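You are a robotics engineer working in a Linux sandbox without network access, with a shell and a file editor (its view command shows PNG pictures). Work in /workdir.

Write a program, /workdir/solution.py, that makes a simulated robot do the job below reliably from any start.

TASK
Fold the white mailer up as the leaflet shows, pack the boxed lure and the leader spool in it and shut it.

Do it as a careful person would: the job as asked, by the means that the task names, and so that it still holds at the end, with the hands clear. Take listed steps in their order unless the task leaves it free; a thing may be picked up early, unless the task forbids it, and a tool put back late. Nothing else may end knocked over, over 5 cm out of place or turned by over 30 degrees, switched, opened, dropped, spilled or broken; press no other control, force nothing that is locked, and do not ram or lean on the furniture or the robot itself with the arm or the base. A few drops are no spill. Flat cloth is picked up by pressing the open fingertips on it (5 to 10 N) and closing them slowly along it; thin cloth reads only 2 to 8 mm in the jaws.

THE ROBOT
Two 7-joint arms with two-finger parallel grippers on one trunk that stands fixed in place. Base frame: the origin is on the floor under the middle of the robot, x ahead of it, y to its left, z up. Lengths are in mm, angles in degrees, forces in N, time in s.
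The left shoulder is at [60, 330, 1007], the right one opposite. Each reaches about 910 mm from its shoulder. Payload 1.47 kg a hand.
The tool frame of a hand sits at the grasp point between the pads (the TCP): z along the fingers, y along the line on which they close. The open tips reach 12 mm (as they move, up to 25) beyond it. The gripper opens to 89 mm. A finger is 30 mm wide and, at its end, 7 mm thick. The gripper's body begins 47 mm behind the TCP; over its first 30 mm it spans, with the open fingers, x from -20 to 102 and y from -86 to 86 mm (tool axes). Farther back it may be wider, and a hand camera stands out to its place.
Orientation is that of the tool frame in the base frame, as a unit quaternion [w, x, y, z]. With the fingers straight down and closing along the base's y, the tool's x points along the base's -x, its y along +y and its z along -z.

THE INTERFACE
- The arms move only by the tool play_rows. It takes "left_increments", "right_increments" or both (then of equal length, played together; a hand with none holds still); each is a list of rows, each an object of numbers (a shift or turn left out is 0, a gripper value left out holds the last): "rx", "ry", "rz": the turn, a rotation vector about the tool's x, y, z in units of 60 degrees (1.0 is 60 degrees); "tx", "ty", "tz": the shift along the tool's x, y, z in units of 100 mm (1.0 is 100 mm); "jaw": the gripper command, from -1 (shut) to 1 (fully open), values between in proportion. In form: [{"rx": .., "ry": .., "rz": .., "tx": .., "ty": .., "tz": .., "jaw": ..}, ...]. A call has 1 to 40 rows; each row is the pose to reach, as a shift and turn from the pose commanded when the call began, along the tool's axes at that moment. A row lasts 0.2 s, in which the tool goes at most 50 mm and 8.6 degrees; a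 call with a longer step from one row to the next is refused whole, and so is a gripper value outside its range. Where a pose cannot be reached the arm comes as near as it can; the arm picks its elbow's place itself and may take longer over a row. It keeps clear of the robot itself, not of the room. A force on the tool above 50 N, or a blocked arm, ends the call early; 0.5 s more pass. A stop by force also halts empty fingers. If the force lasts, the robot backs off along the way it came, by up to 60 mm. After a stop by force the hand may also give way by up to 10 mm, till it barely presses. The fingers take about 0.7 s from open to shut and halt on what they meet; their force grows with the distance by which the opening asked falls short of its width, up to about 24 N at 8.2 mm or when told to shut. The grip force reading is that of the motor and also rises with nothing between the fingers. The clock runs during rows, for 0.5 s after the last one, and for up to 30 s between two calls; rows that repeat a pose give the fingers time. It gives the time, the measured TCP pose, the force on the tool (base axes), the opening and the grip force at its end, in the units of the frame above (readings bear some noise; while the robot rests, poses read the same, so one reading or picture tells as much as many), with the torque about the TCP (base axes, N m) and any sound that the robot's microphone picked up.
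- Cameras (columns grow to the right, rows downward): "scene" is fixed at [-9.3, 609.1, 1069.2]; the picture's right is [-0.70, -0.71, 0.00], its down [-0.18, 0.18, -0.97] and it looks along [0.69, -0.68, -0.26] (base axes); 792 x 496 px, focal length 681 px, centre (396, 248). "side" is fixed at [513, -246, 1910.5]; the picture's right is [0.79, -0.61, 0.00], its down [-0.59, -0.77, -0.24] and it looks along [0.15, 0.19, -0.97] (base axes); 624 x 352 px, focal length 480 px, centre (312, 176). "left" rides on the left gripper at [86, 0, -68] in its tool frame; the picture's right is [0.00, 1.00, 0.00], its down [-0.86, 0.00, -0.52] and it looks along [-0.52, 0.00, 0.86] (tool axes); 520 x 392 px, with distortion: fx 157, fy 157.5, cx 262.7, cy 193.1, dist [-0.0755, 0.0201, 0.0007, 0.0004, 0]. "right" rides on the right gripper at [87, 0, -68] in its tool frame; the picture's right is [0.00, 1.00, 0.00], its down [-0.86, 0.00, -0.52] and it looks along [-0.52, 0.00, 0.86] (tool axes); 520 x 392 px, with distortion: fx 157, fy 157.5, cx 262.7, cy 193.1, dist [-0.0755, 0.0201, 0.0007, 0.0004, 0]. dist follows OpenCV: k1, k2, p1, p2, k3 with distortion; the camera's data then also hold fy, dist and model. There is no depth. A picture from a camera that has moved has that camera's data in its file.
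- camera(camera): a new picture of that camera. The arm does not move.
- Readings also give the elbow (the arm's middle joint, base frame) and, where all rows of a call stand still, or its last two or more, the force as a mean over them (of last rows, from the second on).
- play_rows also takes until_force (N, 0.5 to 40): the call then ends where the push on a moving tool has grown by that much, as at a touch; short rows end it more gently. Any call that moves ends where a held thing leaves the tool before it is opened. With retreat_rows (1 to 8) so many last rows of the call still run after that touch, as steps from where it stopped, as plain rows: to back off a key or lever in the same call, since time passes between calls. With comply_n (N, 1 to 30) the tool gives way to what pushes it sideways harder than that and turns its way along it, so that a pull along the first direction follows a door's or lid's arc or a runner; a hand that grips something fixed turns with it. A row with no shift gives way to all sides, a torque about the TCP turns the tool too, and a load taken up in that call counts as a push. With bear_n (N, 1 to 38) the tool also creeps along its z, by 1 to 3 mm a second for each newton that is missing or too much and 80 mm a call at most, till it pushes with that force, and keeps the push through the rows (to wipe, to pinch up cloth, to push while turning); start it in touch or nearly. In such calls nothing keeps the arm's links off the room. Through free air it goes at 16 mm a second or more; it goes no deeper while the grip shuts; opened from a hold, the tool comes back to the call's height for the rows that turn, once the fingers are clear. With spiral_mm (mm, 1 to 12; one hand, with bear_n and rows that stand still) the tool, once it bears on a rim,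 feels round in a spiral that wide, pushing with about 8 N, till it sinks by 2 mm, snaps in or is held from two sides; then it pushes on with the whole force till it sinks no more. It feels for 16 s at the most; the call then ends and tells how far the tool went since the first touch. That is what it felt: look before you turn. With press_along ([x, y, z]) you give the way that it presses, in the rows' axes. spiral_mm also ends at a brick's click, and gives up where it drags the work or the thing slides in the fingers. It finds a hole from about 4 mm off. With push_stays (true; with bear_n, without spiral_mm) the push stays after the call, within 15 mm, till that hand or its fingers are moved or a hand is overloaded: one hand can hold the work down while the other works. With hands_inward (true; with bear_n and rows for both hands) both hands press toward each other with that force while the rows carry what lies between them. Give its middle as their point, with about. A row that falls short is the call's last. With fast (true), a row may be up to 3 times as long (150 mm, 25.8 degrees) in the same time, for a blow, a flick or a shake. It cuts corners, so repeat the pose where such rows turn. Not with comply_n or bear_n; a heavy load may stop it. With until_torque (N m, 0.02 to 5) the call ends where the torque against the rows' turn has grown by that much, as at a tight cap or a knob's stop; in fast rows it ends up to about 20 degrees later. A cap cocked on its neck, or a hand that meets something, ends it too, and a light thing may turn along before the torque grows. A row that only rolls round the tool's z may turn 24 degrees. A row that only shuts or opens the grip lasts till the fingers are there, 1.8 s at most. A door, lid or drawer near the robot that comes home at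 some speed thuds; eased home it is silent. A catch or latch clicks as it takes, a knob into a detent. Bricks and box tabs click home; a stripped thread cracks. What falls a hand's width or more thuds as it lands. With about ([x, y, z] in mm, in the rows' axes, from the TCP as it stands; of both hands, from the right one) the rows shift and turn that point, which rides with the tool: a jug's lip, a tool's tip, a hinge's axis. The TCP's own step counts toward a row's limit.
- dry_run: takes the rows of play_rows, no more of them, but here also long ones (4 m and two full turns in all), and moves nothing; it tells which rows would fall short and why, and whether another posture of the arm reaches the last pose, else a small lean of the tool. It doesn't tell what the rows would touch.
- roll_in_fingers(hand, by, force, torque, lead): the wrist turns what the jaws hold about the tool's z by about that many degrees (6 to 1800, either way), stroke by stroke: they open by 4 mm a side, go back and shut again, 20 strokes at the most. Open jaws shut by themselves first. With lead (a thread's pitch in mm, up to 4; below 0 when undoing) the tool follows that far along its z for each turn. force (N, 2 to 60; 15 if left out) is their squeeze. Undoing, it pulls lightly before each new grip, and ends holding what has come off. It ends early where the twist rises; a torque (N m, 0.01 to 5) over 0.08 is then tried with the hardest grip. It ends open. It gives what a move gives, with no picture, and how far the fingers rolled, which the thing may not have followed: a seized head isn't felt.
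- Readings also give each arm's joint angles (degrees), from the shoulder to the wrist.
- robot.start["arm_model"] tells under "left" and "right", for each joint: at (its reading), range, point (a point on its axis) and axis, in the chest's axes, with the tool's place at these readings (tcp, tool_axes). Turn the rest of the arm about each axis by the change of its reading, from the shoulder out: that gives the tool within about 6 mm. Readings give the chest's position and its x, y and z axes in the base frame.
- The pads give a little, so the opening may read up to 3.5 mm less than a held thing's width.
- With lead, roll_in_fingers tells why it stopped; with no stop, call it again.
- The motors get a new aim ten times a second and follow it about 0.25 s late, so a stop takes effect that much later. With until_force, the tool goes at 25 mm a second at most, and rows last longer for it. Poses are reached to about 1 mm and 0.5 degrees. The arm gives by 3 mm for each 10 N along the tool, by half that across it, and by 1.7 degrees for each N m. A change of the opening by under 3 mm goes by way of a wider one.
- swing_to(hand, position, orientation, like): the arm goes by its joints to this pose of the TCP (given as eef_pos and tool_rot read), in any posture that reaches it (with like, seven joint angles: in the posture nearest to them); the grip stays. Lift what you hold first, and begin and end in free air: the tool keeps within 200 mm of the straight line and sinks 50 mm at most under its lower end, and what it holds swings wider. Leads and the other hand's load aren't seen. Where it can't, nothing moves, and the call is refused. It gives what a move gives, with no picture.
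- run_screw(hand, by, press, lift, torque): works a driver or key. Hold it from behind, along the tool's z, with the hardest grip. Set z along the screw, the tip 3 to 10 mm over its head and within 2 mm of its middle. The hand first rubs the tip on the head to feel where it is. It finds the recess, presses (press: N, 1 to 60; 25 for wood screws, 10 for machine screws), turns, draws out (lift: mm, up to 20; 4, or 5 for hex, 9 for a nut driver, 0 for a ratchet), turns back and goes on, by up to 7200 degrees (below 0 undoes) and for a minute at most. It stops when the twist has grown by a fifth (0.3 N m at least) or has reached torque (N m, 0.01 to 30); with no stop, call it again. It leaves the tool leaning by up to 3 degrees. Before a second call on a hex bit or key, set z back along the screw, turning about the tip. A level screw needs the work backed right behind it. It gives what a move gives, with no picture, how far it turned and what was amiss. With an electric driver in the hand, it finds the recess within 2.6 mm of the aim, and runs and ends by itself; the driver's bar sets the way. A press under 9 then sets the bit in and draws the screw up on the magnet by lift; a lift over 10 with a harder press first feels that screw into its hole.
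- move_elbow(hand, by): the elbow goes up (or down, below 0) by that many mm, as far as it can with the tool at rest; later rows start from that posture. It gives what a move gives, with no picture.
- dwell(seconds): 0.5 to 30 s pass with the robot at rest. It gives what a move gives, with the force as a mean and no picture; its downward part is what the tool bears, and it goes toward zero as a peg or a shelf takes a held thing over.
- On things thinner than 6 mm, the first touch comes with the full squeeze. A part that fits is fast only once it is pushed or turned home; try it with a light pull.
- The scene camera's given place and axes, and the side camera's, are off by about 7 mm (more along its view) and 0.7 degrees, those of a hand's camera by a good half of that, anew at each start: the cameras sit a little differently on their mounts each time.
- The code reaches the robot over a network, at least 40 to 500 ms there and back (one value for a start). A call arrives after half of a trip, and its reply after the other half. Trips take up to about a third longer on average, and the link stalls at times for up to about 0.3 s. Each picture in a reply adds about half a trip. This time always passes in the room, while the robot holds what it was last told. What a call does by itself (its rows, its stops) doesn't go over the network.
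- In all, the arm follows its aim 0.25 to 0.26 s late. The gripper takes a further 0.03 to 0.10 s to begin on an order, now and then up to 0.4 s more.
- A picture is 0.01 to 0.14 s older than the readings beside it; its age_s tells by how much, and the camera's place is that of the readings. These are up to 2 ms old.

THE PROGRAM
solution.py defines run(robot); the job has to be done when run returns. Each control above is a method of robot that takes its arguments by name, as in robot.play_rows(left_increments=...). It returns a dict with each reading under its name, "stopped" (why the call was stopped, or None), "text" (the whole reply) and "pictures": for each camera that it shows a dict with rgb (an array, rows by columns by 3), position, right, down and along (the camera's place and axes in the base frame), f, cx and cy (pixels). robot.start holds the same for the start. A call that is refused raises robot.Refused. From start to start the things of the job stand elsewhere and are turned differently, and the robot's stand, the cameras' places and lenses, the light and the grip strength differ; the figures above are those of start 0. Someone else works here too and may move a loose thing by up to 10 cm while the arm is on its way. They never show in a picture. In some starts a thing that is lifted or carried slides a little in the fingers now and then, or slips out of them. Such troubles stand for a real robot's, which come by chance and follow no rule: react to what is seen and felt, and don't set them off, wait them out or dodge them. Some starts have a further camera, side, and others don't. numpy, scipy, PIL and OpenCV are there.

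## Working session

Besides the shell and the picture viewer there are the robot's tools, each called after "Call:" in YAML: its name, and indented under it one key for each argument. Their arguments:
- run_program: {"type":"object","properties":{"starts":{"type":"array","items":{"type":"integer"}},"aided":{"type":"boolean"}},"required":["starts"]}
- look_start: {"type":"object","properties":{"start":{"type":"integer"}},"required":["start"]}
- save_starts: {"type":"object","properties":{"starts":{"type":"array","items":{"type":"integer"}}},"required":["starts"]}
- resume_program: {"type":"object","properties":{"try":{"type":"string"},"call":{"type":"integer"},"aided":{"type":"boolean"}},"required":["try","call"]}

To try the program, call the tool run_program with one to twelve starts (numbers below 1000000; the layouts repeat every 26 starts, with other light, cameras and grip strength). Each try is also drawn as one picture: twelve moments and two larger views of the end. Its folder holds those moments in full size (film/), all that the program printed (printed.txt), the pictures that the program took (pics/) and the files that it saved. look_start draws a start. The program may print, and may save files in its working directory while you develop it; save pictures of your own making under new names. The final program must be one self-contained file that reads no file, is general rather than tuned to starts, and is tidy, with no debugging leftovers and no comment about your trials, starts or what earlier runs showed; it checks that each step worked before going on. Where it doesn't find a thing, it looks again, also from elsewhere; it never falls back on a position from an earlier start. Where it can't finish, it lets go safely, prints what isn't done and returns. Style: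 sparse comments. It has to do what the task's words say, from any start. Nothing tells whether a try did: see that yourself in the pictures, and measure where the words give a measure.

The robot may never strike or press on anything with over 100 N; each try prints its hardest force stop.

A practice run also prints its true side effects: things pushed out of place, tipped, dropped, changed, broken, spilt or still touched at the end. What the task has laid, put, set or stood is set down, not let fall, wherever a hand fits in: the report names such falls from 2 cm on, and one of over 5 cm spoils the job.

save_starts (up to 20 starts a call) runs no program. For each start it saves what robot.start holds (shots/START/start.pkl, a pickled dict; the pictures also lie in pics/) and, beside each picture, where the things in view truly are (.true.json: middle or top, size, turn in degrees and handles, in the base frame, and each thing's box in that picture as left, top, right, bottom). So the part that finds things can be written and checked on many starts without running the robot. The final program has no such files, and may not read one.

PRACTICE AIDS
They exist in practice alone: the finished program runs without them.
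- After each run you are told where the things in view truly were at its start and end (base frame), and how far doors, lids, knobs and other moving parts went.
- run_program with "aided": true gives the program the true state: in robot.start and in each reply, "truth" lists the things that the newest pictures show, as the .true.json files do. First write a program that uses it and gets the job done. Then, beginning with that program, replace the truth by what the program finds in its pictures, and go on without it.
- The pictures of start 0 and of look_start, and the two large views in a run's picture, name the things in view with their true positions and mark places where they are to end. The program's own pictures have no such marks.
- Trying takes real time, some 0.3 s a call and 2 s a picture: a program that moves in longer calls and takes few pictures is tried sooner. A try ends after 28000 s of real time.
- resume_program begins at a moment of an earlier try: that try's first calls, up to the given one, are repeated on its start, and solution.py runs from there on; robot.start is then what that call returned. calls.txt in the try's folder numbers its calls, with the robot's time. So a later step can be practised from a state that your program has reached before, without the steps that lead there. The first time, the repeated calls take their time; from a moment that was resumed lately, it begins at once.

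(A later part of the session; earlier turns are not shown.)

```bash
cd /workdir/dev; cat ready.py; sed -n 1,60p model.py; cut -c1-200 ../runs/063_start263/log.txt | head -50
```

```text
# ---------------------------------------------------------------- making room and squaring up the blank

MIDDLE, FLAT_X, SIDES_X, LID_WORK_X = 10, 505, 592, 542
PIVOT, TURNING_PLACE, SWEEP = np.array([40, 0, CARD]), np.array([585, 0]), 255
WORK_AREA = [(x, MIDDLE + s * y) for x, y in ((400, 265), (640, 265), (730, 205)) for s in NAME]


def from_shoulder(h, points):
    return np.asarray(points)[..., :2] - [60, 330 * h]


class Layout(Bench):
    def __init__(self, robot):
        super().__init__(robot)
        self.places = {}

    @property
    def flat_x(self):
        """The front wall has to jut over the table's edge, and the lid has to be in reach."""
        return np.clip(FLAT_X, self.sight.edge + 25, self.sight.edge + 77)

    def find_blank(self, views=()):
        if views and self.sight.find_blank(views):
            return
        for p in SURVEY:
            if self.sight.find_blank(self.views_from(p)):
                return
        raise Failed('the flat mailer is not in sight')

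    def find(self, item, views=()):
        for p in (None, *SURVEY):
            views = views if p is None else self.views_from(p)
            found = [(place, view) for view in views if (place := self.sight.find_item(view, item))]
            if found:
                self.places[item.name] = min(found, key=lambda f: np.linalg.norm(f[0].origin - f[1].at))[0]
                return
        raise Failed(f'the {item.name} is not in sight')

    def still_there(self, h, item, within):
        """Look at the item from where the hand is, and if it is gone look for it from above."""
        was, view = self.places[item.name], self.view(h)
        now = self.sight.find_item(view, item)
        if not now:
            self.rise(h, 120)
            self.aside(h)
            self.find(item)
            return False
        self.places[item.name] = now
        return np.linalg.norm(now.origin - was.origin) < within and abs(wrap(now.heading - was.heading, 180)) < within

    def survey(self):
        for h in NAME:
            self.arms.swing(h, self.table.pose(SURVEY[0], h))
        views = self.views_from(SURVEY[0]) + self.views_from(SURVEY[1])
        self.find_blank(views[:2])
        self.feel_table(LEFT if self.state['y'] > 0 else RIGHT)
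        self.sight.map_table(views)
        for item in (LURE, SPOOL):
            self.find(item, views)

    def feel_table(self, h):
        p = pose(*self.box.point(PIVOT) + [-30, 40 * h, 0])
        self.arms.go(h, [shifted(p, z=120), shifted(p, z=40)], speed=40)
        if not self.arms.touch(h, [shifted(p, z=-50)], 3):
            raise Failed('the table is not felt')
        self.arms.press(h, 6)
        self.state['z'] = self.arms.measured(h, p)[2] - CARD
        self.rise(h, 120)

    def berth(self, h, item, zone):
        """The nearest spot on bare table that is outside the zone and in easy reach; None if the item lies well."""
        at, radius = self.places[item.name].origin, np.abs(item.body).max()
        gap = room_in(cv2.fillConvexPoly(np.ones(MAP_SIZE, np.uint8), cv2.convexHull(np.int32(cells(zone))), 0))
        if sample(gap, [[cells(at)]])[0, 0] > .7 * radius and np.linalg.norm(from_shoulder(h, at)) < 690:
            return None
        spots = grid(at[2])
        fit = (gap > radius + 10) & (room_in(self.sight.bare) > radius + 15) & (np.linalg.norm(from_shoulder(h, spots), axis=2) < 640)
        if not fit.any():
            raise Failed(f'there is no room for the {item.name}')
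        spots, near_card = spots[fit], np.maximum(radius - room_in(1 - self.sight.footprint()), 0)
        ways = at + (spots - at)[:, None] * np.linspace(0, 1, 12)[:, None]
        return spots[np.argmin(np.linalg.norm(spots - at, axis=1) + sample(near_card, cells(ways)).sum(1))]

    def turn_to(self, h, p):
        if abs(self.arms.aim[h][5] - p[5]) > 100:
            self.aside(h, h * p[5], p[6])

    def drag(self, h, item, to):
        """A fingertip presses on the item and draws it along the table."""
        out = from_shoulder(h, self.places[item.name].origin)
        far = np.linalg.norm(out)
        az = np.degrees(np.arctan2(out[1], out[0]))
        on_top = pose(0, 0, item.height, turn_z(az)[:2, :2] @ [-np.clip((far - 660) / 4, 8, 45), 15 * h], az, edge=-1)
        self.turn_to(h, on_top)
        self.arms.go(h, [shifted(shifted(on_top, *self.places[item.name].origin), *(-50 * out / far), 90)], speed=35)
        if not self.still_there(h, item, 30):
            return
        at = self.places[item.name].origin
        p = shifted(on_top, *at)
        self.arms.go(h, [shifted(p, z=25), shifted(p, z=8)], speed=15)
        if self.arms.touch(h, [shifted(p, z=-8)], 3):
            self.arms.press(h, 6)
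            self.arms.go(h, [shifted(self.arms.aim[h], *(1.15 * (to - at)))], speed=10, rest=2)
            self.places[item.name] = Frame(*to, self.places[item.name].heading)
        self.arms.go(h, [shifted(self.arms.aim[h], z=110)])
        self.still_there(h, item, 0)

    def park(self, item, zone=WORK_AREA):
        """See to it that the item lies outside the zone and in reach of a hand. Tells which hand."""
        for _ in range(6):
            h = LEFT if self.places[item.name].origin[1] > MIDDLE else RIGHT
            to = self.berth(h, item, zone)
            if to is None:
                return h
            self.drag(h, item, to)
        raise Failed(f'the {item.name} cannot be moved')

    def slide(self, shift, turn):
        """Both hands press on the flat blank and draw it along the table."""
        start = self.box.point(PIVOT)

        def at(h, f, z):
            a = turn * (f - .5)
            return pose(*(start + f * shift + turn_z(a) @ [0, 112 * h, z]), turn_z(a)[:2, :2] @ [-10, 0], a, edge=-1)
        self.arms.move({h: [at(h, 0, 70), at(h, 0, 10)] for h in NAME}, speed=40)
        self.arms.move({h: [at(h, 0, -3)] for h in NAME}, speed=5, rest=1)
        self.arms.move({h: [at(h, f, -3) for f in np.linspace(0, 1, 9)[1:]] for h in NAME}, speed=12, rest=1)
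        self.arms.move({h: [at(h, 1, 10), at(h, 1, 90)] for h in NAME}, speed=40)

    def square_up(self):
        """The fingertips slip, so each stroke goes farther than the blank."""
        for _ in range(14):
            turn, pivot = wrap(-self.box.heading), self.box.point(PIVOT)[:2]
            shift = (TURNING_PLACE if abs(turn) > 45 else [self.flat_x + PIVOT[0], MIDDLE]) - pivot
            if abs(turn) < 3 and np.all(np.abs(shift) < [6, 15]):
                return
            if abs(turn) > 45 and np.linalg.norm(shift) > 45:
                turn = 0
            self.slide(np.append(np.clip(1.6 * shift, [-110, -90], [60, 90]), 0), np.clip(1.8 * turn, -90, 90))
            self.find_blank()
        raise Failed('the flat mailer cannot be squared up')

    def calibrate(self):
        """Seen from all round, the blank shows how the cameras sit on the hands."""
        views = [view for az in (90, -20, -140) for view in self.views_from(pose(self.state['x'] - 5, 170, 190, az=az, w=89))]
        mounts = {(name, k): doubt for name in NAME.values() for k, doubt in MOUNT.items()}
        self.sight.find_blank(views[:2])
        if self.sight.refine(views, {'x': 20, 'y': 20, 'heading': 6, **mounts}, {k: self.state[k] for k in PLACE}) < 300:
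            raise Failed('the flat mailer is not seen well enough')

    def lay_out(self):
        self.survey()
        zone = [*WORK_AREA, *self.box.point(np.vstack(CORNERS))[:, :2], (self.flat_x + 293, MIDDLE)]
        if abs(wrap(self.box.heading)) > 45:
            zone += list(TURNING_PLACE + oval(SWEEP, SWEEP)[:, :2])
        for item in (LURE, SPOOL):
            self.park(item, zone)
        self.find_blank()
        self.square_up()
        self.calibrate()
        self.square_up()


# ---------------------------------------------------------------- the blank: x toward the lid, y to the left

CARD = 2.8
WALL_X, SIDE_Y, EAR_Y, WING_Y = 59, 93.2, 90, 82
HEIGHT, LID_X, TUCK_X = 61, 120, 234.3
TOP_Y, INNER_Y, EDGE_Y, TAB_Y = 154.3, 161.1, 220, 222.5


def blank_panels():
    """name: (parent, a point of its crease, the way from there outward, outline on the flat blank)"""
    def both(half):
        return half + [(x, -y) for x, y in half[::-1]]
    notch = [(-120 + 10.5 * sin(a), 10.5 * cos(a)) for a in (0, 30, 60, 85)]
    corner = [(269.5 + 20 * sin(a), 57.5 + 20 * cos(a)) for a in (0, 30, 60, 90)]
    panels = {
        'floor': (None, (0, 0), (1, 0), both([(-59, SIDE_Y), (59, SIDE_Y)])),
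        'front': ('floor', (-WALL_X, 0), (-1, 0), both([(-59, 90), (-120, 90)] + notch)),
        'back': ('floor', (WALL_X, 0), (1, 0), both([(59, 90), (120, 90)])),
        'lid': ('back', (LID_X, 0), (1, 0), both([(120, 82), (TUCK_X, 82)])),
        'tuck': ('lid', (TUCK_X, 0), (1, 0), both([(TUCK_X, 77.5)] + corner)),
    }
    ear = [(62, 90), (62, 144.5), (101.5, 144.5), (116, 121), (117, 90)]
    wing = [(124, 82), (125.3, 93.5), (128.5, 101), (134, 107.5), (153, 123.3), (171, 134), (210, 134), (227, 82)]
    inner = [(56.5, INNER_Y), (53, EDGE_Y), (42, EDGE_Y), (41, TAB_Y), (21, TAB_Y), (20, EDGE_Y)]
    for s, side in NAME.items():
        for name, parent, y, outline in (
                ('front ear', 'front', EAR_Y, [(-x, y) for x, y in ear]),
                ('back ear', 'back', EAR_Y, ear),
                ('wing', 'lid', WING_Y, wing),
                ('outer', 'floor', SIDE_Y, [(60, SIDE_Y), (60, TOP_Y), (-60, TOP_Y), (-60, SIDE_Y)]),
                ('top', side + ' outer', TOP_Y, [(56.5, TOP_Y), (56.5, INNER_Y), (-56.5, INNER_Y), (-56.5, TOP_Y)]),
                ('inner', side + ' top', INNER_Y, inner + [(-x, y) for x, y in inner[::-1]])):
            panels[f'{side} {name}'] = (parent, (0, s * y), (0, s), [(x, s * y) for x, y in outline])
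    return panels


PANELS = blank_panels()


def folded(angles):
    """The turn and shift that take each panel from the flat blank to its place, for these crease angles."""
    out = {}
    for name, (parent, at, way, _) in PANELS.items():
        if parent is None:
            out[name] = np.eye(3), np.zeros(3)
            continue
        R = cv2.Rodrigues(np.radians(angles.get(name, 0)) * np.array([way[1], -way[0], 0.]))[0]
        hinge = np.array([*at, CARD / 2])
        Rp, tp = out[parent]
        out[name] = Rp @ R, Rp @ (hinge - R @ hinge) + tp
    return out


def oval(a, b, x=0):
    return np.array([(x + a * cos(t), b * sin(t), 0) for t in range(0, 361, 15)])


Item = namedtuple('Item', 'name width height body mark')
[3] views_from:1<survey l[-0.   0.1  0.1]w89 r[-0.  -0.3 -0.1]w89 M[685, 36, 741, 177, 0]
[8] FIND_BLANK [681.8  40.4 177.5] err [-3.5  3.9  0.2]
[9] feel_table:2<survey l[ 0.9  0.1 -0.7]w0
  [10] STOP stopped in row 12 (left hand): the force on the tool changed by as much as was asked; the commanded pose now l
[10] touch:2<feel_table l[-0.6  0.2  0.6]w0
[11] press:6<feel_table l[-1.3  0.8  3.8]w0
[12] _go:1<rise l[ 0.3 -0.8  0.3]w0
[12] FEEL_TABLE 739.90
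   item boxed lure l False None true ([873.0, 407.0, 749.0], -95.0)
   item boxed lure r False None true ([873.0, 407.0, 749.0], -95.0)
   item boxed lure l False [869. 405.] 81 true ([873.0, 407.0, 749.0], -95.0)
   item boxed lure r False None true ([873.0, 407.0, 749.0], -95.0)
   item leader spool l False None true ([725.0, -274.0, 748.0], -3.0)
   item leader spool r False [ 721. -271.] 0 true ([725.0, -274.0, 748.0], -3.0)
   item leader spool l False None true ([725.0, -274.0, 748.0], -3.0)
   item leader spool r False [ 728. -277.] 0 true ([725.0, -274.0, 748.0], -3.0)
[12] SURVEY edge 480.0
[12] BERTH boxed lure [696.  400.  739.9]
[13] drag:7<park l[ 0.4  0.4 -0.1]w0
   item boxed lure l False [873. 408.] 265 true ([873.0, 407.0, 749.0], -95.0)
[15] drag:12<park l[ 0.4 -0.2  0.4]w0
  [16] STOP stopped in row 4 (left hand): the force on the tool changed by as much as was asked; the commanded pose now li
[16] touch:2<drag l[0.6 0.7 0.6]w0
[17] press:6<drag l[-0.5 -1.   2.5]w0
[18] press:6<drag l[ 0.5 -0.1  3.2]w0
[19] drag:15<park l[0.2 1.4 7.8]w0
[20] drag:17<park l[ 0.1  0.4 -0.3]w0
   item boxed lure l False [692. 401.] 81 true ([692.0, 400.0, 749.0], -102.0)
[21] BERTH boxed lure None
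[21] BERTH leader spool None
[24] FIND_BLANK [681.9  40.9 177.4] err [-3.7  4.8  0.2]
[25] slide:7<square_up l[-0.5  0.   0.7]w0 r[ 0.6 -0.6  1.6]w0
[26] slide:8<square_up l[-2.1  1.7  7.2]w0 r[-1.6  0.2  3.6]w0
[27] slide:9<square_up l[2.4 2.  6.8]w0 r[1.  1.3 4. ]w0 M[613, -14, 742, -180, 0]
[28] slide:10<square_up l[-0.5 -0.4  0.8]w0 r[ 0.5 -0.3 -0.3]w0 M[610, -14, 742, -180, 0]
[31] FIND_BLANK [ 606.6   -9.1 -179.4] err [-3.4  4.7  0.1]
[32] slide:7<square_up l[1.1 0.1 0.1]w0 r[ 0.2 -0.1  0. ]w0
[33] slide:8<square_up l[-1.5  1.3  5.5]w0 r[-1.  -0.8  3.4]w0
[34] slide:9<square_up l[0.6 0.3 7.7]w0 r[-1.4 -2.9  5.9]w0 M[611, 25, 741, -131, 0]
[35] slide:10<square_up l[-0.2 -0.6  0.2]w0 r[0.1 1.  0.1]w0
[38] FIND_BLANK [ 606.9   29.4 -130.5] err [-3.9  4.2  0.3]
[39] slide:7<square_up l[0.2 0.1 0.2]w0 r[ 0.  -0.2 -0.2]w0
[40] slide:8<square_up l[-1.8 -0.2  5.3]w0 r[ 0.  -0.6  2.7]w0
[41] slide:9<square_up l[2.  2.3 7.6]w0 r[-1.7 -2.3  6.1]w0 M[603, 45, 741, -95, 0]
[42] slide:10<square_up l[ 0.1 -0.4  0.8]w0 r[-0.2  0.1  1.4]w0
[45] FIND_BLANK [598.4  48.3 -95.1] err [-4.1  3.9  0.2]
[46] slide:7<square_up l[0.3 0.2 0.7]w0 r[ 0.3 -0.5  0.1]w0
[47] slide:8<square_up l[-2.7  1.2  5.4]w0 r[-0.2 -0.9  2.8]w0
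[48] slide:9<square_up l[1.2 3.5 8.4]w0 r[-0.9 -0.5  5.3]w0 M[587, 41, 742, -65, 0]
[49] slide:10<square_up l[ 0.1  0.4 -0.4]w0 r[-0.9  0.1 -0.1]w0
```

```bash
cd /workdir/dev; cat core.py; cat dbg.py; cat hk2.py
```

```text
import re
from collections import namedtuple
from contextlib import suppress

import cv2
import numpy as np
from scipy.spatial.transform import Rotation as Rot

LEFT, RIGHT = 1, -1
NAME = {LEFT: 'left', RIGHT: 'right'}


class Failed(Exception):
    pass


def sin(a):
    return np.sin(np.radians(a))


def cos(a):
    return np.cos(np.radians(a))


def turn_z(a):
    return np.array([[cos(a), -sin(a), 0], [sin(a), cos(a), 0], [0, 0, 1]])


def wrap(a, period=360):
    return (a + period / 2) % period - period / 2


def span(a, b, step):
    return np.linspace(a, b, int(np.ceil(abs(b - a) / step)) + 1)


# ---------------------------------------------------------------- hand poses

def pose(x, y, z, lean=(0, 0), az=0, w=0, pad=0, edge=0):
    """Fingertip place, lean of the wrist (degrees toward x, y), bearing of the hand's camera, opening.
    The place is that of the left (1) or right (-1) pad and of its camera-side (1) or far (-1) corner."""
    return np.array([x, y, z, lean[0], lean[1], az, w, pad, edge], float)


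def mirrored(p, side):
    return p * [1, side, 1, 1, side, side, 1, side, 1]


def shifted(p, x=0, y=0, z=0, w=None):
    q = p + [x, y, z, 0, 0, 0, 0, 0, 0]
    if w is not None:
        q[6] = w
    return q


def axes(p):
    lean = Rot.from_rotvec(np.radians([-p[4], p[3], 0])).as_matrix()
    return lean @ turn_z(p[5]) @ np.diag([1., -1, -1])


def turn_y(a):
    return np.array([[cos(a), 0, sin(a)], [0, 1, 0], [-sin(a), 0, cos(a)]])


def quaternion_axes(q):
    return Rot.from_quat(np.roll(q, -1)).as_matrix()


def oriented(place, R, near, w=0, pad=0, edge=0):
    """The pose with these tool axes whose bearing is nearest to the given one."""
    up = -R[:, 2]
    lean = up[:2] / max(np.hypot(*up[:2]), 1e-9) * np.degrees(np.arccos(np.clip(up[2], -1, 1)))
    ahead = axes(pose(0, 0, 0, lean)).T @ R[:, 0]
    return pose(*place, lean, near + wrap(np.degrees(np.arctan2(-ahead[1], ahead[0])) - near), w, pad, edge)


def backed(p, by, w=None):
    return shifted(p, *(-by * axes(p)[:, 2]), w=w)


def tip_offset(w, pad, edge):
    reach = np.interp(w, [0, 10, 20, 40, 60, 75, 89], [24.6, 25.2, 25.3, 24.3, 21.0, 17.3, 12.5])
    return np.array([15 * edge, -pad * w / 2, reach])


def tcp(p):
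    R = axes(p)
    return p[:3] - R @ tip_offset(*p[6:]), R


def with_tip(p, pad, edge):
    q = shifted(p, *(axes(p) @ (tip_offset(p[6], pad, edge) - tip_offset(*p[6:]))))
    q[7:] = pad, edge
    return q


class Frame:
    def __init__(self, x, y, z, heading):
        self.origin, self.heading, self.R = np.array([x, y, z], float), heading, turn_z(heading)

    def point(self, p):
        return np.asarray(p, float) @ self.R.T + self.origin

    def local(self, p):
        return (np.asarray(p, float) - self.origin) @ self.R

    def pose(self, p, side=LEFT):
        q = mirrored(p, side)
        q[:3], q[3:5], q[5] = self.point(q[:3]), self.R[:2, :2] @ q[3:5], q[5] + self.heading
        return q


class Arms:
    def __init__(self, robot):
        self.robot, self.reply = robot, robot.start
        self.aim, self.sent, self.sounds = {}, {}, ''
        for h in NAME:
            az = self.measured(h, pose(0, 0, 0))[5]
            x, y = self.read(h, 'eef_pos')[:2]
            roll = h * self.read(h, 'joint angles')[6] + np.degrees(np.arctan2(y - 330 * h, x - 60))
            self.aim[h] = pose(0, 0, 0, az=roll + wrap(az - roll), w=self.width(h))
            self.settle(h)

    def call(self, control, **arguments):
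        try:
            self.reply = getattr(self.robot, control)(**arguments)
        except self.robot.Refused as refusal:
            raise Failed(str(refusal))

    def read(self, h, what):
        return np.array(self.reply[f'{NAME[h]}_{what}'], float)

    def width(self, h):
        return float(self.read(h, 'gripper_width'))

    def force(self, h):
        return self.read(h, 'mean force' if f'{NAME[h]}_mean force' in self.reply else 'contact_force')

    def measured(self, h, like):
        R = quaternion_axes(self.read(h, 'tool_rot'))
        return oriented(self.read(h, 'eef_pos') + R @ tip_offset(*like[6:]), R, *like[5:])

    def settle(self, h):
        """Take the measured pose of an unloaded hand as its commanded one."""
        self.aim[h] = self.measured(h, self.aim[h])
        self.sent[h] = tcp(self.aim[h])

    def steps(self, h, way, speed, turn):
        p, out = self.aim[h], []
        for q in way:
            p = with_tip(p, *q[7:])
            (a, Ra), (b, Rb) = tcp(p), tcp(q)
            angle = np.linalg.norm(q[3:5] - p[3:5]) + abs(q[5] - p[5])
            n = max(np.linalg.norm(b - a) / speed, np.linalg.norm(q[:3] - p[:3]) / speed, angle / turn,
                    abs(q[6] - p[6]) / 22, 1)
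            out += list(np.linspace(p, q, int(np.ceil(n - 1e-6)) + 1)[1:])
            p = q
        return out

    def play(self, plan, **options):
        for h, steps in plan.items():
            at, R0 = self.sent[h]
            rows = options[NAME[h] + '_increments'] = []
            for p in steps:
                t, R = tcp(p)
                values = [*(R0.T @ (t - at) / 100), *(Rot.from_matrix(R0.T @ R).as_rotvec(degrees=True) / 60),
                          np.clip(p[6] / 44.5 - 1, -1, 1)]
                rows.append(dict(zip(('tx', 'ty', 'tz', 'rx', 'ry', 'rz', 'jaw'), map(float, values))))
        self.call('play_rows', **options)
        self.sounds += str(self.reply.get('heard', ''))
        for h, steps in plan.items():
            self.aim[h], self.sent[h] = steps[-1], tcp(steps[-1])
        short = [k for k in self.reply if 'out of reach' in k]
        return self.reply['stopped'] or (short[0] + ': ' + str(self.reply[short[0]]) if short else None)

    def plan(self, ways, speed, turn, rest=0):
        plan = {h: self.steps(h, way, speed, turn) for h, way in ways.items()}
        n = max(map(len, plan.values())) + rest
        return {h: s + s[-1:] * (n - len(s)) for h, s in plan.items()}

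    def move(self, ways, speed=30, turn=8, rest=0):
        """Follow the ways of one or both hands. A call that ends because card slid off a pad is taken up again."""
        plan = self.plan(ways, speed, turn, rest)
        for _ in range(12):
            ways = {h: plan.get(h, [self.aim[h]]) for h in NAME}
            why = self.play({h: s[:40] for h, s in plan.items()})
            if not why:
                plan = {h: s[40:] for h, s in plan.items() if s[40:]}
                if not plan:
                    return
                continue
            row = re.search(r'row (\d+)', why)
            ways = {h: s[min(int(row[1]) if row else 40, len(s)) - 1:] for h, s in ways.items()}
            for h in NAME:
                self.aim[h] = ways[h][0]
                self.settle(h)
            if 'left the tool' not in why:
                raise Failed(why)
            plan = self.plan(ways, speed, turn)
        raise Failed('a move was stopped again and again')

    def swing(self, h, p):
        """Go by the joints into the arm's plain posture, elbow up."""
        p = shifted(p, w=self.aim[h][6])
        at, R = tcp(p)
        out = np.degrees(np.arctan2(330 - h * at[1], at[0] - 60))
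        self.call('swing_to', hand=NAME[h], position=at.tolist(), orientation=np.roll(Rot.from_matrix(R).as_quat(), 1).tolist(),
                  like=[float(a) for a in (out, -12, 0, 130, 0, 60, h * p[5] + out)])
        self.aim[h], self.sent[h] = p, (at, R)
        if self.reply['stopped']:
            self.settle(h)
            raise Failed(self.reply['stopped'])

    def go(self, h, way, **options):
        self.move({h: way}, **options)

    def touch(self, h, way, force, speed=4):
        """Follow the way until the push has grown by the force; tells whether it did."""
        why = self.play({h: self.steps(h, way, speed, 8)[:40]}, until_force=force)
        if why:
            self.settle(h)
            if 'out of reach' in why:
                raise Failed(why)
        return bool(why)

    def press(self, h, force, rounds=2):
        """Bear straight down with that force, and with none sideways."""
        for _ in range(rounds):
            error = self.force(h) - [0, 0, force]
            if np.linalg.norm(error) < 3:
                break
            self.go(h, [shifted(self.aim[h], *np.clip(error * [.22, .22, .33], -6, 6))], speed=4, rest=2)


# ======== development only
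import pickle, sys, time
np.set_printoptions(precision=1, suppress=True, linewidth=200)
OVERRIDE=False
_log=open('log.txt','w',buffering=1)
def log(*a): _log.write(' '.join(str(x) for x in a)+'\n')
def print(*a): log('PRINT',*a); sys.stdout.write(' '.join(map(str,a))+'\n')
TN={'front wall':'front','back wall':'back','lid':'lid','tuck flap':'tuck'}
SH={'front':'F','back':'B','lid':'L','tuck':'T'}
for _s in ('left','right'):
    for _k,_v,_a in (('front ear','front ear','fe'),('back ear','back ear','be'),('outer wall','outer','o'),('wall top','top','t'),('inner wall','inner','i'),('lid wing','wing','w')):
        TN[_s+' '+_k]=_s+' '+_v; SH[_s+' '+_v]=_s[0]+_a
PARTS={('right inner', 'centre'): [-0.15, -191.21, 1.4], ('right inner', 'pivot'): [-0.32, -161.16, 1.4], ('right top', 'centre'): [-0.12, -158.02, 1.4], ('right top', 'pivot'): [-0.05, -154.37, 1.4], ('right outer', 'centre'): [-0.04, -124.09, 1.4], ('right outer', 'pivot'): [-0.03, -93.28, 1.4], ('right back ear', 'centre'): [88.1, -116.06, 1.4], ('right back ear', 'pivot'): [90.23, -89.94, 1.4], ('right front ear', 'centre'): [-88.26, -116.13, 1.4], ('right front ear', 'pivot'): [-90.54, -89.92, 1.4], ('right wing', 'centre'): [178.08, -104.89, 1.4], ('right wing', 'pivot'): [175.76, -82.1, 1.4], ('back', 'centre'): [89.55, 0.0, 1.4], ('back', 'pivot'): [58.99, 0.0, 1.4], ('front', 'centre'): [-89.31, 0.0, 1.4], ('front', 'pivot'): [-59.04, 0.0, 1.4], ('lid', 'centre'): [177.17, 0.0, 1.4], ('lid', 'pivot'): [119.79, 0.0, 1.4], ('tuck', 'centre'): [261.46, 0.0, 1.4], ('tuck', 'pivot'): [234.25, 0.0, 1.4], ('left wing', 'centre'): [178.08, 104.89, 1.4], ('left wing', 'pivot'): [175.76, 82.1, 1.4], ('left back ear', 'centre'): [88.1, 116.06, 1.4], ('left back ear', 'pivot'): [90.23, 89.94, 1.4], ('left front ear', 'centre'):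 [-88.26, 116.13, 1.4], ('left front ear', 'pivot'): [-90.54, 89.92, 1.4], ('left top', 'centre'): [-0.12, 158.02, 1.4], ('left top', 'pivot'): [-0.05, 154.37, 1.4], ('left inner', 'centre'): [-0.15, 191.21, 1.4], ('left inner', 'pivot'): [-0.32, 161.16, 1.4], ('left outer', 'centre'): [-0.04, 124.09, 1.4], ('left outer', 'pivot'): [-0.03, 93.28, 1.4]}
class Spy:
    def __init__(s,r):
        s.r=r; s.start=r.start; s.Refused=r.Refused; s.n=0; s.T={}; s.ang={}; s.shown={}; s.seen=[]; s.take(r.start); s.M=None
    def take(s,rep):
        t=rep.get('truth')
        if t:
            if isinstance(t,dict): t=t.get('things',t)
            s.seen=[x['name'] for x in t]
            for x in t:
                s.T[x['name']]=x
                k=x['name'][13:]
                if k in TN: s.ang[TN[k]]=x['now']
        return rep
    def __getattr__(s,k):
        def f(**kw):
            s.n+=1; r=s.take(getattr(s.r,k)(**kw))
            if r.get('stopped'): log(f'  [{s.n}] STOP',r['stopped'][:110])
            if r.get('heard'): log(f'  [{s.n}] heard',r['heard'])
            return r
        return f
    def truth(s):
        if 'white mailer' not in s.T: return None
        m=s.T['white mailer']; A=[np.zeros(2)];B=[m['centre'][:2]]; F=folded(s.ang)
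        for n in s.seen:
            k=TN.get(n[13:])
            if k:
                for w in('centre','pivot'): A.append((F[k][0]@PARTS[k,w]+F[k][1])[:2]); B.append(s.T[n][w][:2])
        A,B=np.array(A),np.array(B,float); h0=m['yaw']+90
        a,b=A-A.mean(0),B-B.mean(0); I=(a**2).sum()/.33**2*np.radians(1)**2
        h=np.degrees(np.arctan2((a[:,0]*b[:,1]-a[:,1]*b[:,0]).sum(),(a*b).sum())); h=h0+np.clip(wrap(h-h0)*I/(I+1/.29**2),-.5,.5)
        return np.r_[B.mean(0)-turn_z(h)[:2,:2]@A.mean(0),wrap(h)]
JOB=None
def _where():
    f=sys._getframe(2); o=[]
    while f and len(o)<2:
        if f.f_code.co_name not in('move','go','play','_play','run','<lambda>','<listcomp>','work','_look','_w'): o.append(f.f_code.co_name+(f':{f.f_lineno-f.f_code.co_firstlineno}' if not o else ''))
        f=f.f_back
    return '<'.join(o)
def changes():
    s=JOB.arms.robot; o=[]
    for k,v in s.ang.items():
        if abs(v-s.shown.get(k,0))>1.5: o.append(f'{SH[k]}={v:.0f}'); s.shown[k]=v
    m=s.T.get('white mailer')
    if m:
        M=np.array([*m['centre'],wrap(m['yaw']+90),m['tilt']])
        if s.M is None or np.abs(M-s.M).max()>1.1: o.append('M'+str([int(round(x)) for x in M])); s.M=M
    return o
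_play0=Arms.play
def _play(self,plan,**kw):
    why=_play0(self,plan,**kw); w=_where(); c=changes()
    if why and not self.reply['stopped']: log('  SHORT',why[:120])
    if c or not w.startswith(('reach','aside','views_from','rise')):
        log(f'[{self.robot.n}] {w}',*[f"{NAME[h][0]}{self.force(h)}w{self.width(h):.0f}" for h in NAME if h in plan or JOB.holds[h]],*c)
    return why
Arms.play=_play
_view0=Bench.view
def _view(self,h):
    s=self.arms.robot; r={**self.arms.reply,**s.camera(camera=NAME[h])}; pic=dict(r['pictures'][NAME[h]])
    if pic.get('rgb') is not None: pic['rgb']=cv2.imencode('.png',np.ascontiguousarray(pic['rgb']))[1]
    s.last=dict(cam=NAME[h],pic=pic,T=s.T,seen=s.seen,ang=s.ang,state=dict(self.state),where=_where(),bare=None if self.sight.bare is None else np.packbits(self.sight.bare>0),reply={k:v for k,v in r.items() if k not in('pictures','truth','text')})
    pickle.dump(s.last,open(f'view_{s.n:03d}.pkl','wb'))
    return View(h,r,self.state)
Bench.view=_view
def _err(state):
    t=JOB.arms.robot.truth()
    return None if t is None else np.array([state['x']-t[0],state['y']-t[1],wrap(state['heading']-t[2])])
_track0=Sight.track
def _track(self,view,doubts):
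    s=JOB.arms.robot; s.last['doubts']=doubts; pickle.dump(s.last,open(f'view_{s.n:03d}.pkl','wb'))
    t=time.time(); ok=_track0(self,view,doubts); e=_err(self.state)
    log(f'[{s.n}] LOOK {view.name[0]}',ok,f'{self.overlap[0]:.2f} {self.overlap[1]} {time.time()-t:.1f}s','err',e,np.array([self.state[k] for k in PLACE]),
        *[f"{SH[k]}={self.state[k]:.0f}"+(f"/{s.ang[k]:.0f}" if k in s.ang else '') for k in doubts if k in PANELS and (doubts[k]>10 or abs(self.state[k]-s.ang.get(k,self.state[k]))>4)],*changes())
    if OVERRIDE and e is not None:
        if not ok or np.any(abs(e)>[2.5,2.5,1.3]): log('   OVERRIDE place'); self.state.update(zip(PLACE,s.truth())); ok=True
        for k in doubts:
            if k in s.ang and abs(self.state[k]-s.ang[k])>12: log('   OVERRIDE',k); self.state[k]=s.ang[k]
    return ok
Sight.track=_track
_item0=Sight.find_item
def _item(self,view,item,packed=False):
    f=_item0(self,view,item,packed); t=JOB.arms.robot.T.get(item.name)
    log('   item',item.name,view.name[0],packed,f and f'{f.origin[:2]} {f.heading:.0f}','true',t and (t['centre'],t['yaw']))
    return f
Sight.find_item=_item
def _after(cls,name,say):
    f0=getattr(cls,name)
    def _w(self,*a,**k):
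        r=f0(self,*a,**k); log(f'[{JOB.arms.robot.n}] {name.upper()}',say(self,r,*a)); return r
    setattr(cls,name,_w)
_after(Layout,'find_blank',lambda s,r,*a:f"{np.array([s.state[k] for k in PLACE])} err {_err(s.state)}")
_after(Layout,'calibrate',lambda s,r:f"err {_err(s.state)} {np.array([v for k,v in s.state.items() if isinstance(k,tuple)])}")
_after(Layout,'feel_table',lambda s,r,h:f"{s.state['z']:.2f}")
_after(Layout,'survey',lambda s,r:f"edge {s.sight.edge}")
_after(Layout,'berth',lambda s,r,h,item,z:f"{item.name} {r}")
_init0=Job.__init__
def _init(self,robot):
    global JOB; JOB=self; _init0(self,Spy(robot))
Job.__init__=_init

_LAY=[(568,0),(579,-59),(683,-10),(685,36),(571,122),(631,31),(580,48),(570,0),(631,-164),(535,-35),(557,112),(568,-96)]
def _k(s):
    t=s.arms.robot.start['truth']; t=t.get('things',t) if isinstance(t,dict) else t
    c=[x for x in t if x['name']=='white mailer'][0]['centre']
    return int(np.argmin([np.hypot(c[0]-a,c[1]-b) for a,b in _LAY]))
_P=[(0,0,-3),(0,-3,0),(0,0,0),(0,0,3),(0,3,-3),(0,-3,-3)]
def _st(s,h,tag):
    a=s.arms.robot.ang; n=NAME[h]; m=s.arms.robot.T['white mailer']
    log('X',tag,f"w{s.arms.width(h):.0f} g{float(s.arms.read(h,'gripper_force')):.0f} fz{s.arms.force(h)[2]:.0f} o{a[n+' outer']:.0f} t{a[n+' top']:.0f} i{a[n+' inner']:.0f} c{s.arms.sounds.count('click')}")
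class _Abort(Exception): pass
_go0=Bench.go; _lock0=Job.lock_side; _res0=Job.resume_roll; _S={'in':None,'n':{}}
def _go(self,h,way,**k):
    _go0(self,h,way,**k)
    if _S['in'] and len(way)==1 and way[0][2]<15:
        _st(self,h,f'{way[0][6]:.0f}')
        if _S['in']!='log' and way[0][6]==_S['in'][1]:
            mode=_S['in'][0]; _S['in']=None; log('X ABORT',mode)
            if mode=='fail': raise Failed('test')
            free=pose(-8,SIDE_Y+CARD/2-25,14,az=-180,w=50); _go0(self,h,[free,free,shifted(free,z=64)],speed=12,rest=1); self.rise(h); raise _Abort()
Bench.go=_go
def _lock(self,h):
    k=_k(self); n=_S['n'][h]=_S['n'].get(h,0)+1; sab=n==1 and (k%2==0)==(h==RIGHT)
    _S['in']=(('free',22),('free',14),('fail',18))[k//2%3] if sab else 'log'
    d=_P[k//2] if n==1 and not sab else (0,0,0); old={q:self.state[q] for q in 'xyz'}
    log('X ==',k,NAME[h],n,str(d).replace(' ','')); _st(self,h,'in')
    self.state['y']+=d[1]*h; self.state['z']+=d[2]
    try: return _lock0(self,h)
    except _Abort: return False
    finally: _S['in']=None; self.state.update(old); _st(self,h,'out')
Job.lock_side=_lock
def _res(self,h):
    _st(self,h,'RESUME'); _res0(self,h)
Job.resume_roll=_res
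```

```bash
cd /workdir; for r in 061_start263 062_start263; do echo == $r; grep -n -A12 "LOOK.*B=9" runs/$r/log.txt | head -24 | cut -c1-180; done; grep -h "SURVEY edge" runs/05*/log.txt runs/06*/log.txt | awk '{print $4}' | sort | uniq -c; grep -l "SURVEY edge 4[789]" runs/0[4-6]*/log.txt
```

```text
== 061_start263
== 062_start263
110:[144] LOOK l True 0.97 92 0.6s err [ 0.4  0.7 -0.2] [514.8  15.   -1.3] B=97/96 L=0/0 F=59/61 lbe=-37/-38 rbe=-39/-38
111-[147] LOOK r True 0.94 86 0.6s err [-0.2  0.5  0. ] [514.4  13.8  -1.2]
112-[150] on_front:6<keep l[ 0.  -1.5  3.8]w3 B=93 F=98 M[514, 14, 747, -1, 8]
113-[151] press:6<on_front l[0.1 0.1 4.1]w3 F=105 M[513, 14, 751, -1, 16]
114-[152] press:6<on_front l[-0.2  0.5  5.1]w3 F=110 M[512, 14, 754, -1, 21]
115-[153] LOOK r True 0.76 31 0.5s err [22.9  2.1 -0.2] [514.9  16.7  -1.7] F=90/110
116-[154] draw_box:4<raise_walls l[-0.1  0.7  2.7]w3 F=107 M[512, 14, 752, -1, 18]
117-[155] draw_box:6<raise_walls l[-3.1  0.8 12.7]w3 B=83 F=91 M[590, 6, 742, 0, 0]
118-[156] press:6<draw_box l[-3.1  0.9 12.6]w3
119-[157] press:6<draw_box l[-1.3 -0.7 10.4]w3
120-[159] LOOK r True 0.95 146 0.7s err [-0.1  0.9 -0. ] [589.9   6.8  -0.1]
121-[161] fold_ear:12<fold_ears l[-1.1 -0.5 10.1]w3 r[-0.6 -0.4  0.3]w0 rbe=145 B=87
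122-[162] fold_ear:13<fold_ears l[-1.6  0.   9.7]w3 r[-0.4  0.4  0.4]w0 rbe=78
      7 428.0
      1 428.8
     27 432.0
      7 436.0
      4 480.0
      2 484.0
runs/057_start211/log.txt
runs/057_start229/log.txt
runs/059_start211/log.txt
runs/059_start229/log.txt
runs/062_start263/log.txt
runs/063_start263/log.txtgrep: runs/061_start263/log.txt: No such file or directory
```

```bash
cd /workdir; cat runs/063_start260/log.txt | grep -n -B3 -A14 "X RESUME" | head -60 | cut -c1-200; echo; cat runs/063_start264/log.txt | grep -n -B6 -A12 "X RESUME" | head -40 | cut -c1-200
```

```text
140-X out w56 g0 fz0 o51 t54 i41 c0
141-[148] _go:1<reach l[-0.2 -1.1  2.7]w3 r[-0.7 -0.5  0.1]w89
142-[149] LOOK r True 0.83 32 1.0s err [-2.5 -3.3 -1.5] [587.3   9.4  -1. ] ro=48/51 rt=50/54 ri=35/41 rbe=77/82 rfe=80/87
143:X RESUME w89 g0 fz0 o51 t54 i41 c0
144-[152] _go:1<reach l[0.  1.3 2.2]w3 r[-0.8 -0.6 -0.7]w60
145-[153] _go:1<resume_roll l[ 2.9 -0.8 -5.7]w3 r[-5.  -0.8 13.5]w44 lt=1 lo=1 B=87 F=87 ro=89 rbe=89 rfe=89 ri=73 rt=90 M[590, 12, 747, 0, 3]
146-X == 0 right 2 (0,0,0)
147-X in w44 g17 fz14 o89 t90 i73 c0
148-[154] _go:1<lock_side l[ 3.  -1.4 -4.8]w3 r[-3.7  0.1 11.9]w48 F=89 M[592, 13, 749, 0, 5]
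149-X 30 w48 g15 fz12 o89 t91 i72 c0
150-[155] _go:1<lock_side l[ 3.1 -1.8 -4.2]w3 r[-2.3  2.   9.6]w48
151-X 26 w48 g14 fz10 o89 t91 i72 c0
152-[156] _go:1<lock_side l[ 1.9 -2.7 -3.9]w3 r[-1.9  3.8  7.2]w48 M[590, 12, 749, 0, 4]
153-X 22 w48 g15 fz7 o89 t91 i72 c0
154-[157] _go:1<lock_side l[ 2.2 -4.  -3.4]w3 r[-1.6  4.8  5.7]w48 M[590, 10, 749, 0, 4]
155-X 18 w48 g15 fz6 o89 t91 i73 c0
156-[158] _go:1<lock_side l[ 1.8 -5.3 -3.5]w3 r[-2.2  5.9  4.3]w48
157-X 14 w48 g15 fz4 o89 t91 i73 c0
--
206-[188] press:6<on_front l[-2.8  1.1 11.2]w3
207-[189] press:6<on_front l[-2.4  1.3 11.2]w3
208-[190] LOOK r True 0.94 101 1.0s err [-0.2  1.7 -0.1] [590.1  13.8  -0.7] rbe=77/82 rfe=80/86
209:X RESUME w89 g0 fz0 o49 t54 i41 c0
210-[193] _go:1<reach l[-0.7  1.   9.1]w3 r[-0.6  0.4  0.1]w60 ro=48
211-[194] _go:1<resume_roll l[2.6 0.3 6.3]w3 r[-12.9  -8.1  40.2]w52 B=92 L=-6 ro=84 rbe=121 rfe=89 ri=79 rt=39 rw=4 M[593, 14, 741, 0, 0]
212-X == 0 right 3 (0,0,0)
213-X in w52 g22 fz40 o84 t39 i79 c0
214-[195] _go:1<lock_side l[ 2.  -0.4  7.5]w3 r[ 1.2 10.4 18.7]w76 L=-3 rbe=116 ri=84 rt=35
215-X 30 w76 g19 fz19 o84 t35 i84 c0
216-[196] _go:1<lock_side l[ 1.8 -0.9  6.8]w3 r[0.6 0.9 9.1]w65 L=-1 ro=78 rbe=101 ri=87 rw=1
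217-X 26 w65 g8 fz9 o78 t35 i87 c0
218-[197] _go:1<lock_side l[ 1.4 -0.3  6.8]w3 r[ 0.8 -2.3  6.2]w58 rbe=97 ri=85 rt=38
219-X 22 w58 g7 fz6 o79 t38 i85 c0
220-[198] _go:1<lock_side l[ 1.1 -0.4  7. ]w3 r[ 0.1 -1.9  5.9]w49 ro=83 rbe=89 rt=45
221-X 18 w49 g9 fz6 o83 t45 i86 c0
222-[199] _go:1<lock_side l[ 1.1 -0.2  7.1]w3 r[0.2 0.4 4.8]w47 ri=87
223-X 14 w47 g9 fz5 o84 t46 i87 c0
--
264-X out w54 g0 fz-0 o51 t54 i49 c0
265-[223] _go:1<reach l[-0.1 -0.4  5.4]w3 r[-0.4  0.3  0.6]w89 M[590, 13, 742, -1, 0]
266-[224] LOOK r True 0.95 101 1.7s err [-0.3  2.7 -0.2] [589.9  15.4  -0.8] ro=49/51 rt=62/54 ri=42/49 rbe=77/87 rfe=80/86
267:X RESUME w89 g0 fz1 o51 t54 i49 c0
268-[227] _go:1<reach l[ 0.  -0.1  6. ]w3 r[ 0.4 -0.3  0.4]w60
269-[228] _go:1<resume_roll l[-2.3 18.3  9. ]w4 r[  1.8 -27.8  15.5]w46 ro=24 rbe=83 rfe=83 ri=-34 rt=154 M[596, 29, 741, 2, 0]
270-X == 0 right 4 (0,0,0)
271-X in w46 g25 fz15 o24 t154 i-34 c0
272-[229] _go:1<lock_side l[-2.6 22.1  9.9]w4 r[  4.  -26.6  11.1]w40 ro=0 rbe=76 rfe=73 ri=-26 rt=159 M[594, 34, 742, 2, 0]
273-X 30 w40 g21 fz11 o0 t159 i-26 c0
274-[230] _go:1<lock_side l[-2.9 21.9 10. ]w4 r[  4.7 -23.4   8.7]w40
275-X 26 w40 g20 fz9 o-0 t159 i-26 c0
276-[231] _go:1<lock_side l[-3.6 22.1  9.9]w3 r[  6.6 -21.    5.1]w40
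277-X 22 w40 g20 fz5 o-0 t159 i-26 c0
278-[232] _go:1<lock_side l[-3.6 21.9 10.1]w3 r[  6.1 -19.7   3.6]w39 rfe=70 ri=-28
279-X 18 w39 g22 fz4 o-0 t159 i-28 c0
280-[233] _go:1<lock_side l[-3.1 21.8  9.3]w3 r[  4.5 -20.5   3.6]w36 rbe=73 rfe=66 ri=-30 M[594, 32, 742, 1, 0]
281-X 14 w36 g20 fz4 o-0 t159 i-30 c0

160-[171] LOOK r True 0.92 59 1.0s err [-8.  -0.5  1.9] [586.    9.7   1.2] ro=50/50 rt=39/54 ri=23/46 F=87/74 lbe=-43/-38 rbe=77/83 rfe=80/76
161-[172] _go:1<reach l[0.2 0.2 0.1]w45
162-[173] _go:1<reach l[-0.4 -0.6 -0.1]w38
163-[174] _go:1<on_front l[-3.2  2.1  9.6]w3 F=90 rfe=86 M[586, 13, 741, 1, 0]
164-[175] press:6<on_front l[-2.2  1.3 10.5]w3
165-[176] LOOK r True 0.94 73 0.9s err [ 0.8  1.  -0.2] [587.   13.2   1.2] lbe=-43/-38 rbe=77/82 rfe=80/86 rt=41/54 ri=25/46
166:X RESUME w89 g0 fz-0 o50 t54 i46 c0
167-[179] _go:1<reach l[-0.3  0.9  7.7]w3 r[-0.5 -1.5  1.2]w60 ro=47
168-  [180] STOP stopped in row 24 (right hand): the held thing left the tool; the commanded pose is now the measured one
169-[180] _go:1<resume_roll l[0.1 0.2 1.5]w3 r[0.6 0.8 0.6]w44 B=87 rfe=89 ro=85 rt=71 rbe=89 ri=61 M[588, 14, 741, 2, 0]
170-[181] _go:1<resume_roll l[-0.8  1.9  8.3]w3 r[-0.7 -0.4  0.1]w31 ro=89 rt=82 ri=72
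171-X == 4 right 2 (0,0,0)
172-X in w31 g1 fz0 o89 t82 i72 c0
173-[182] _go:1<lock_side l[-1.1  2.   8.1]w3 r[ 0.2 -0.2  1.1]w31 rt=87
174-X 30 w31 g1 fz1 o89 t87 i72 c0
175-[183] _go:1<lock_side l[-0.9  2.   8.2]w3 r[ 0.5 -0.8 -1.3]w26 ri=77
176-X 26 w26 g1 fz-1 o89 t87 i77 c0
177-[184] _go:1<lock_side l[-1.   1.5  8.4]w3 r[-0.9  0.3 -3.2]w23 rt=84 ri=83
178-X 22 w23 g4 fz-3 o89 t84 i83 c0
```

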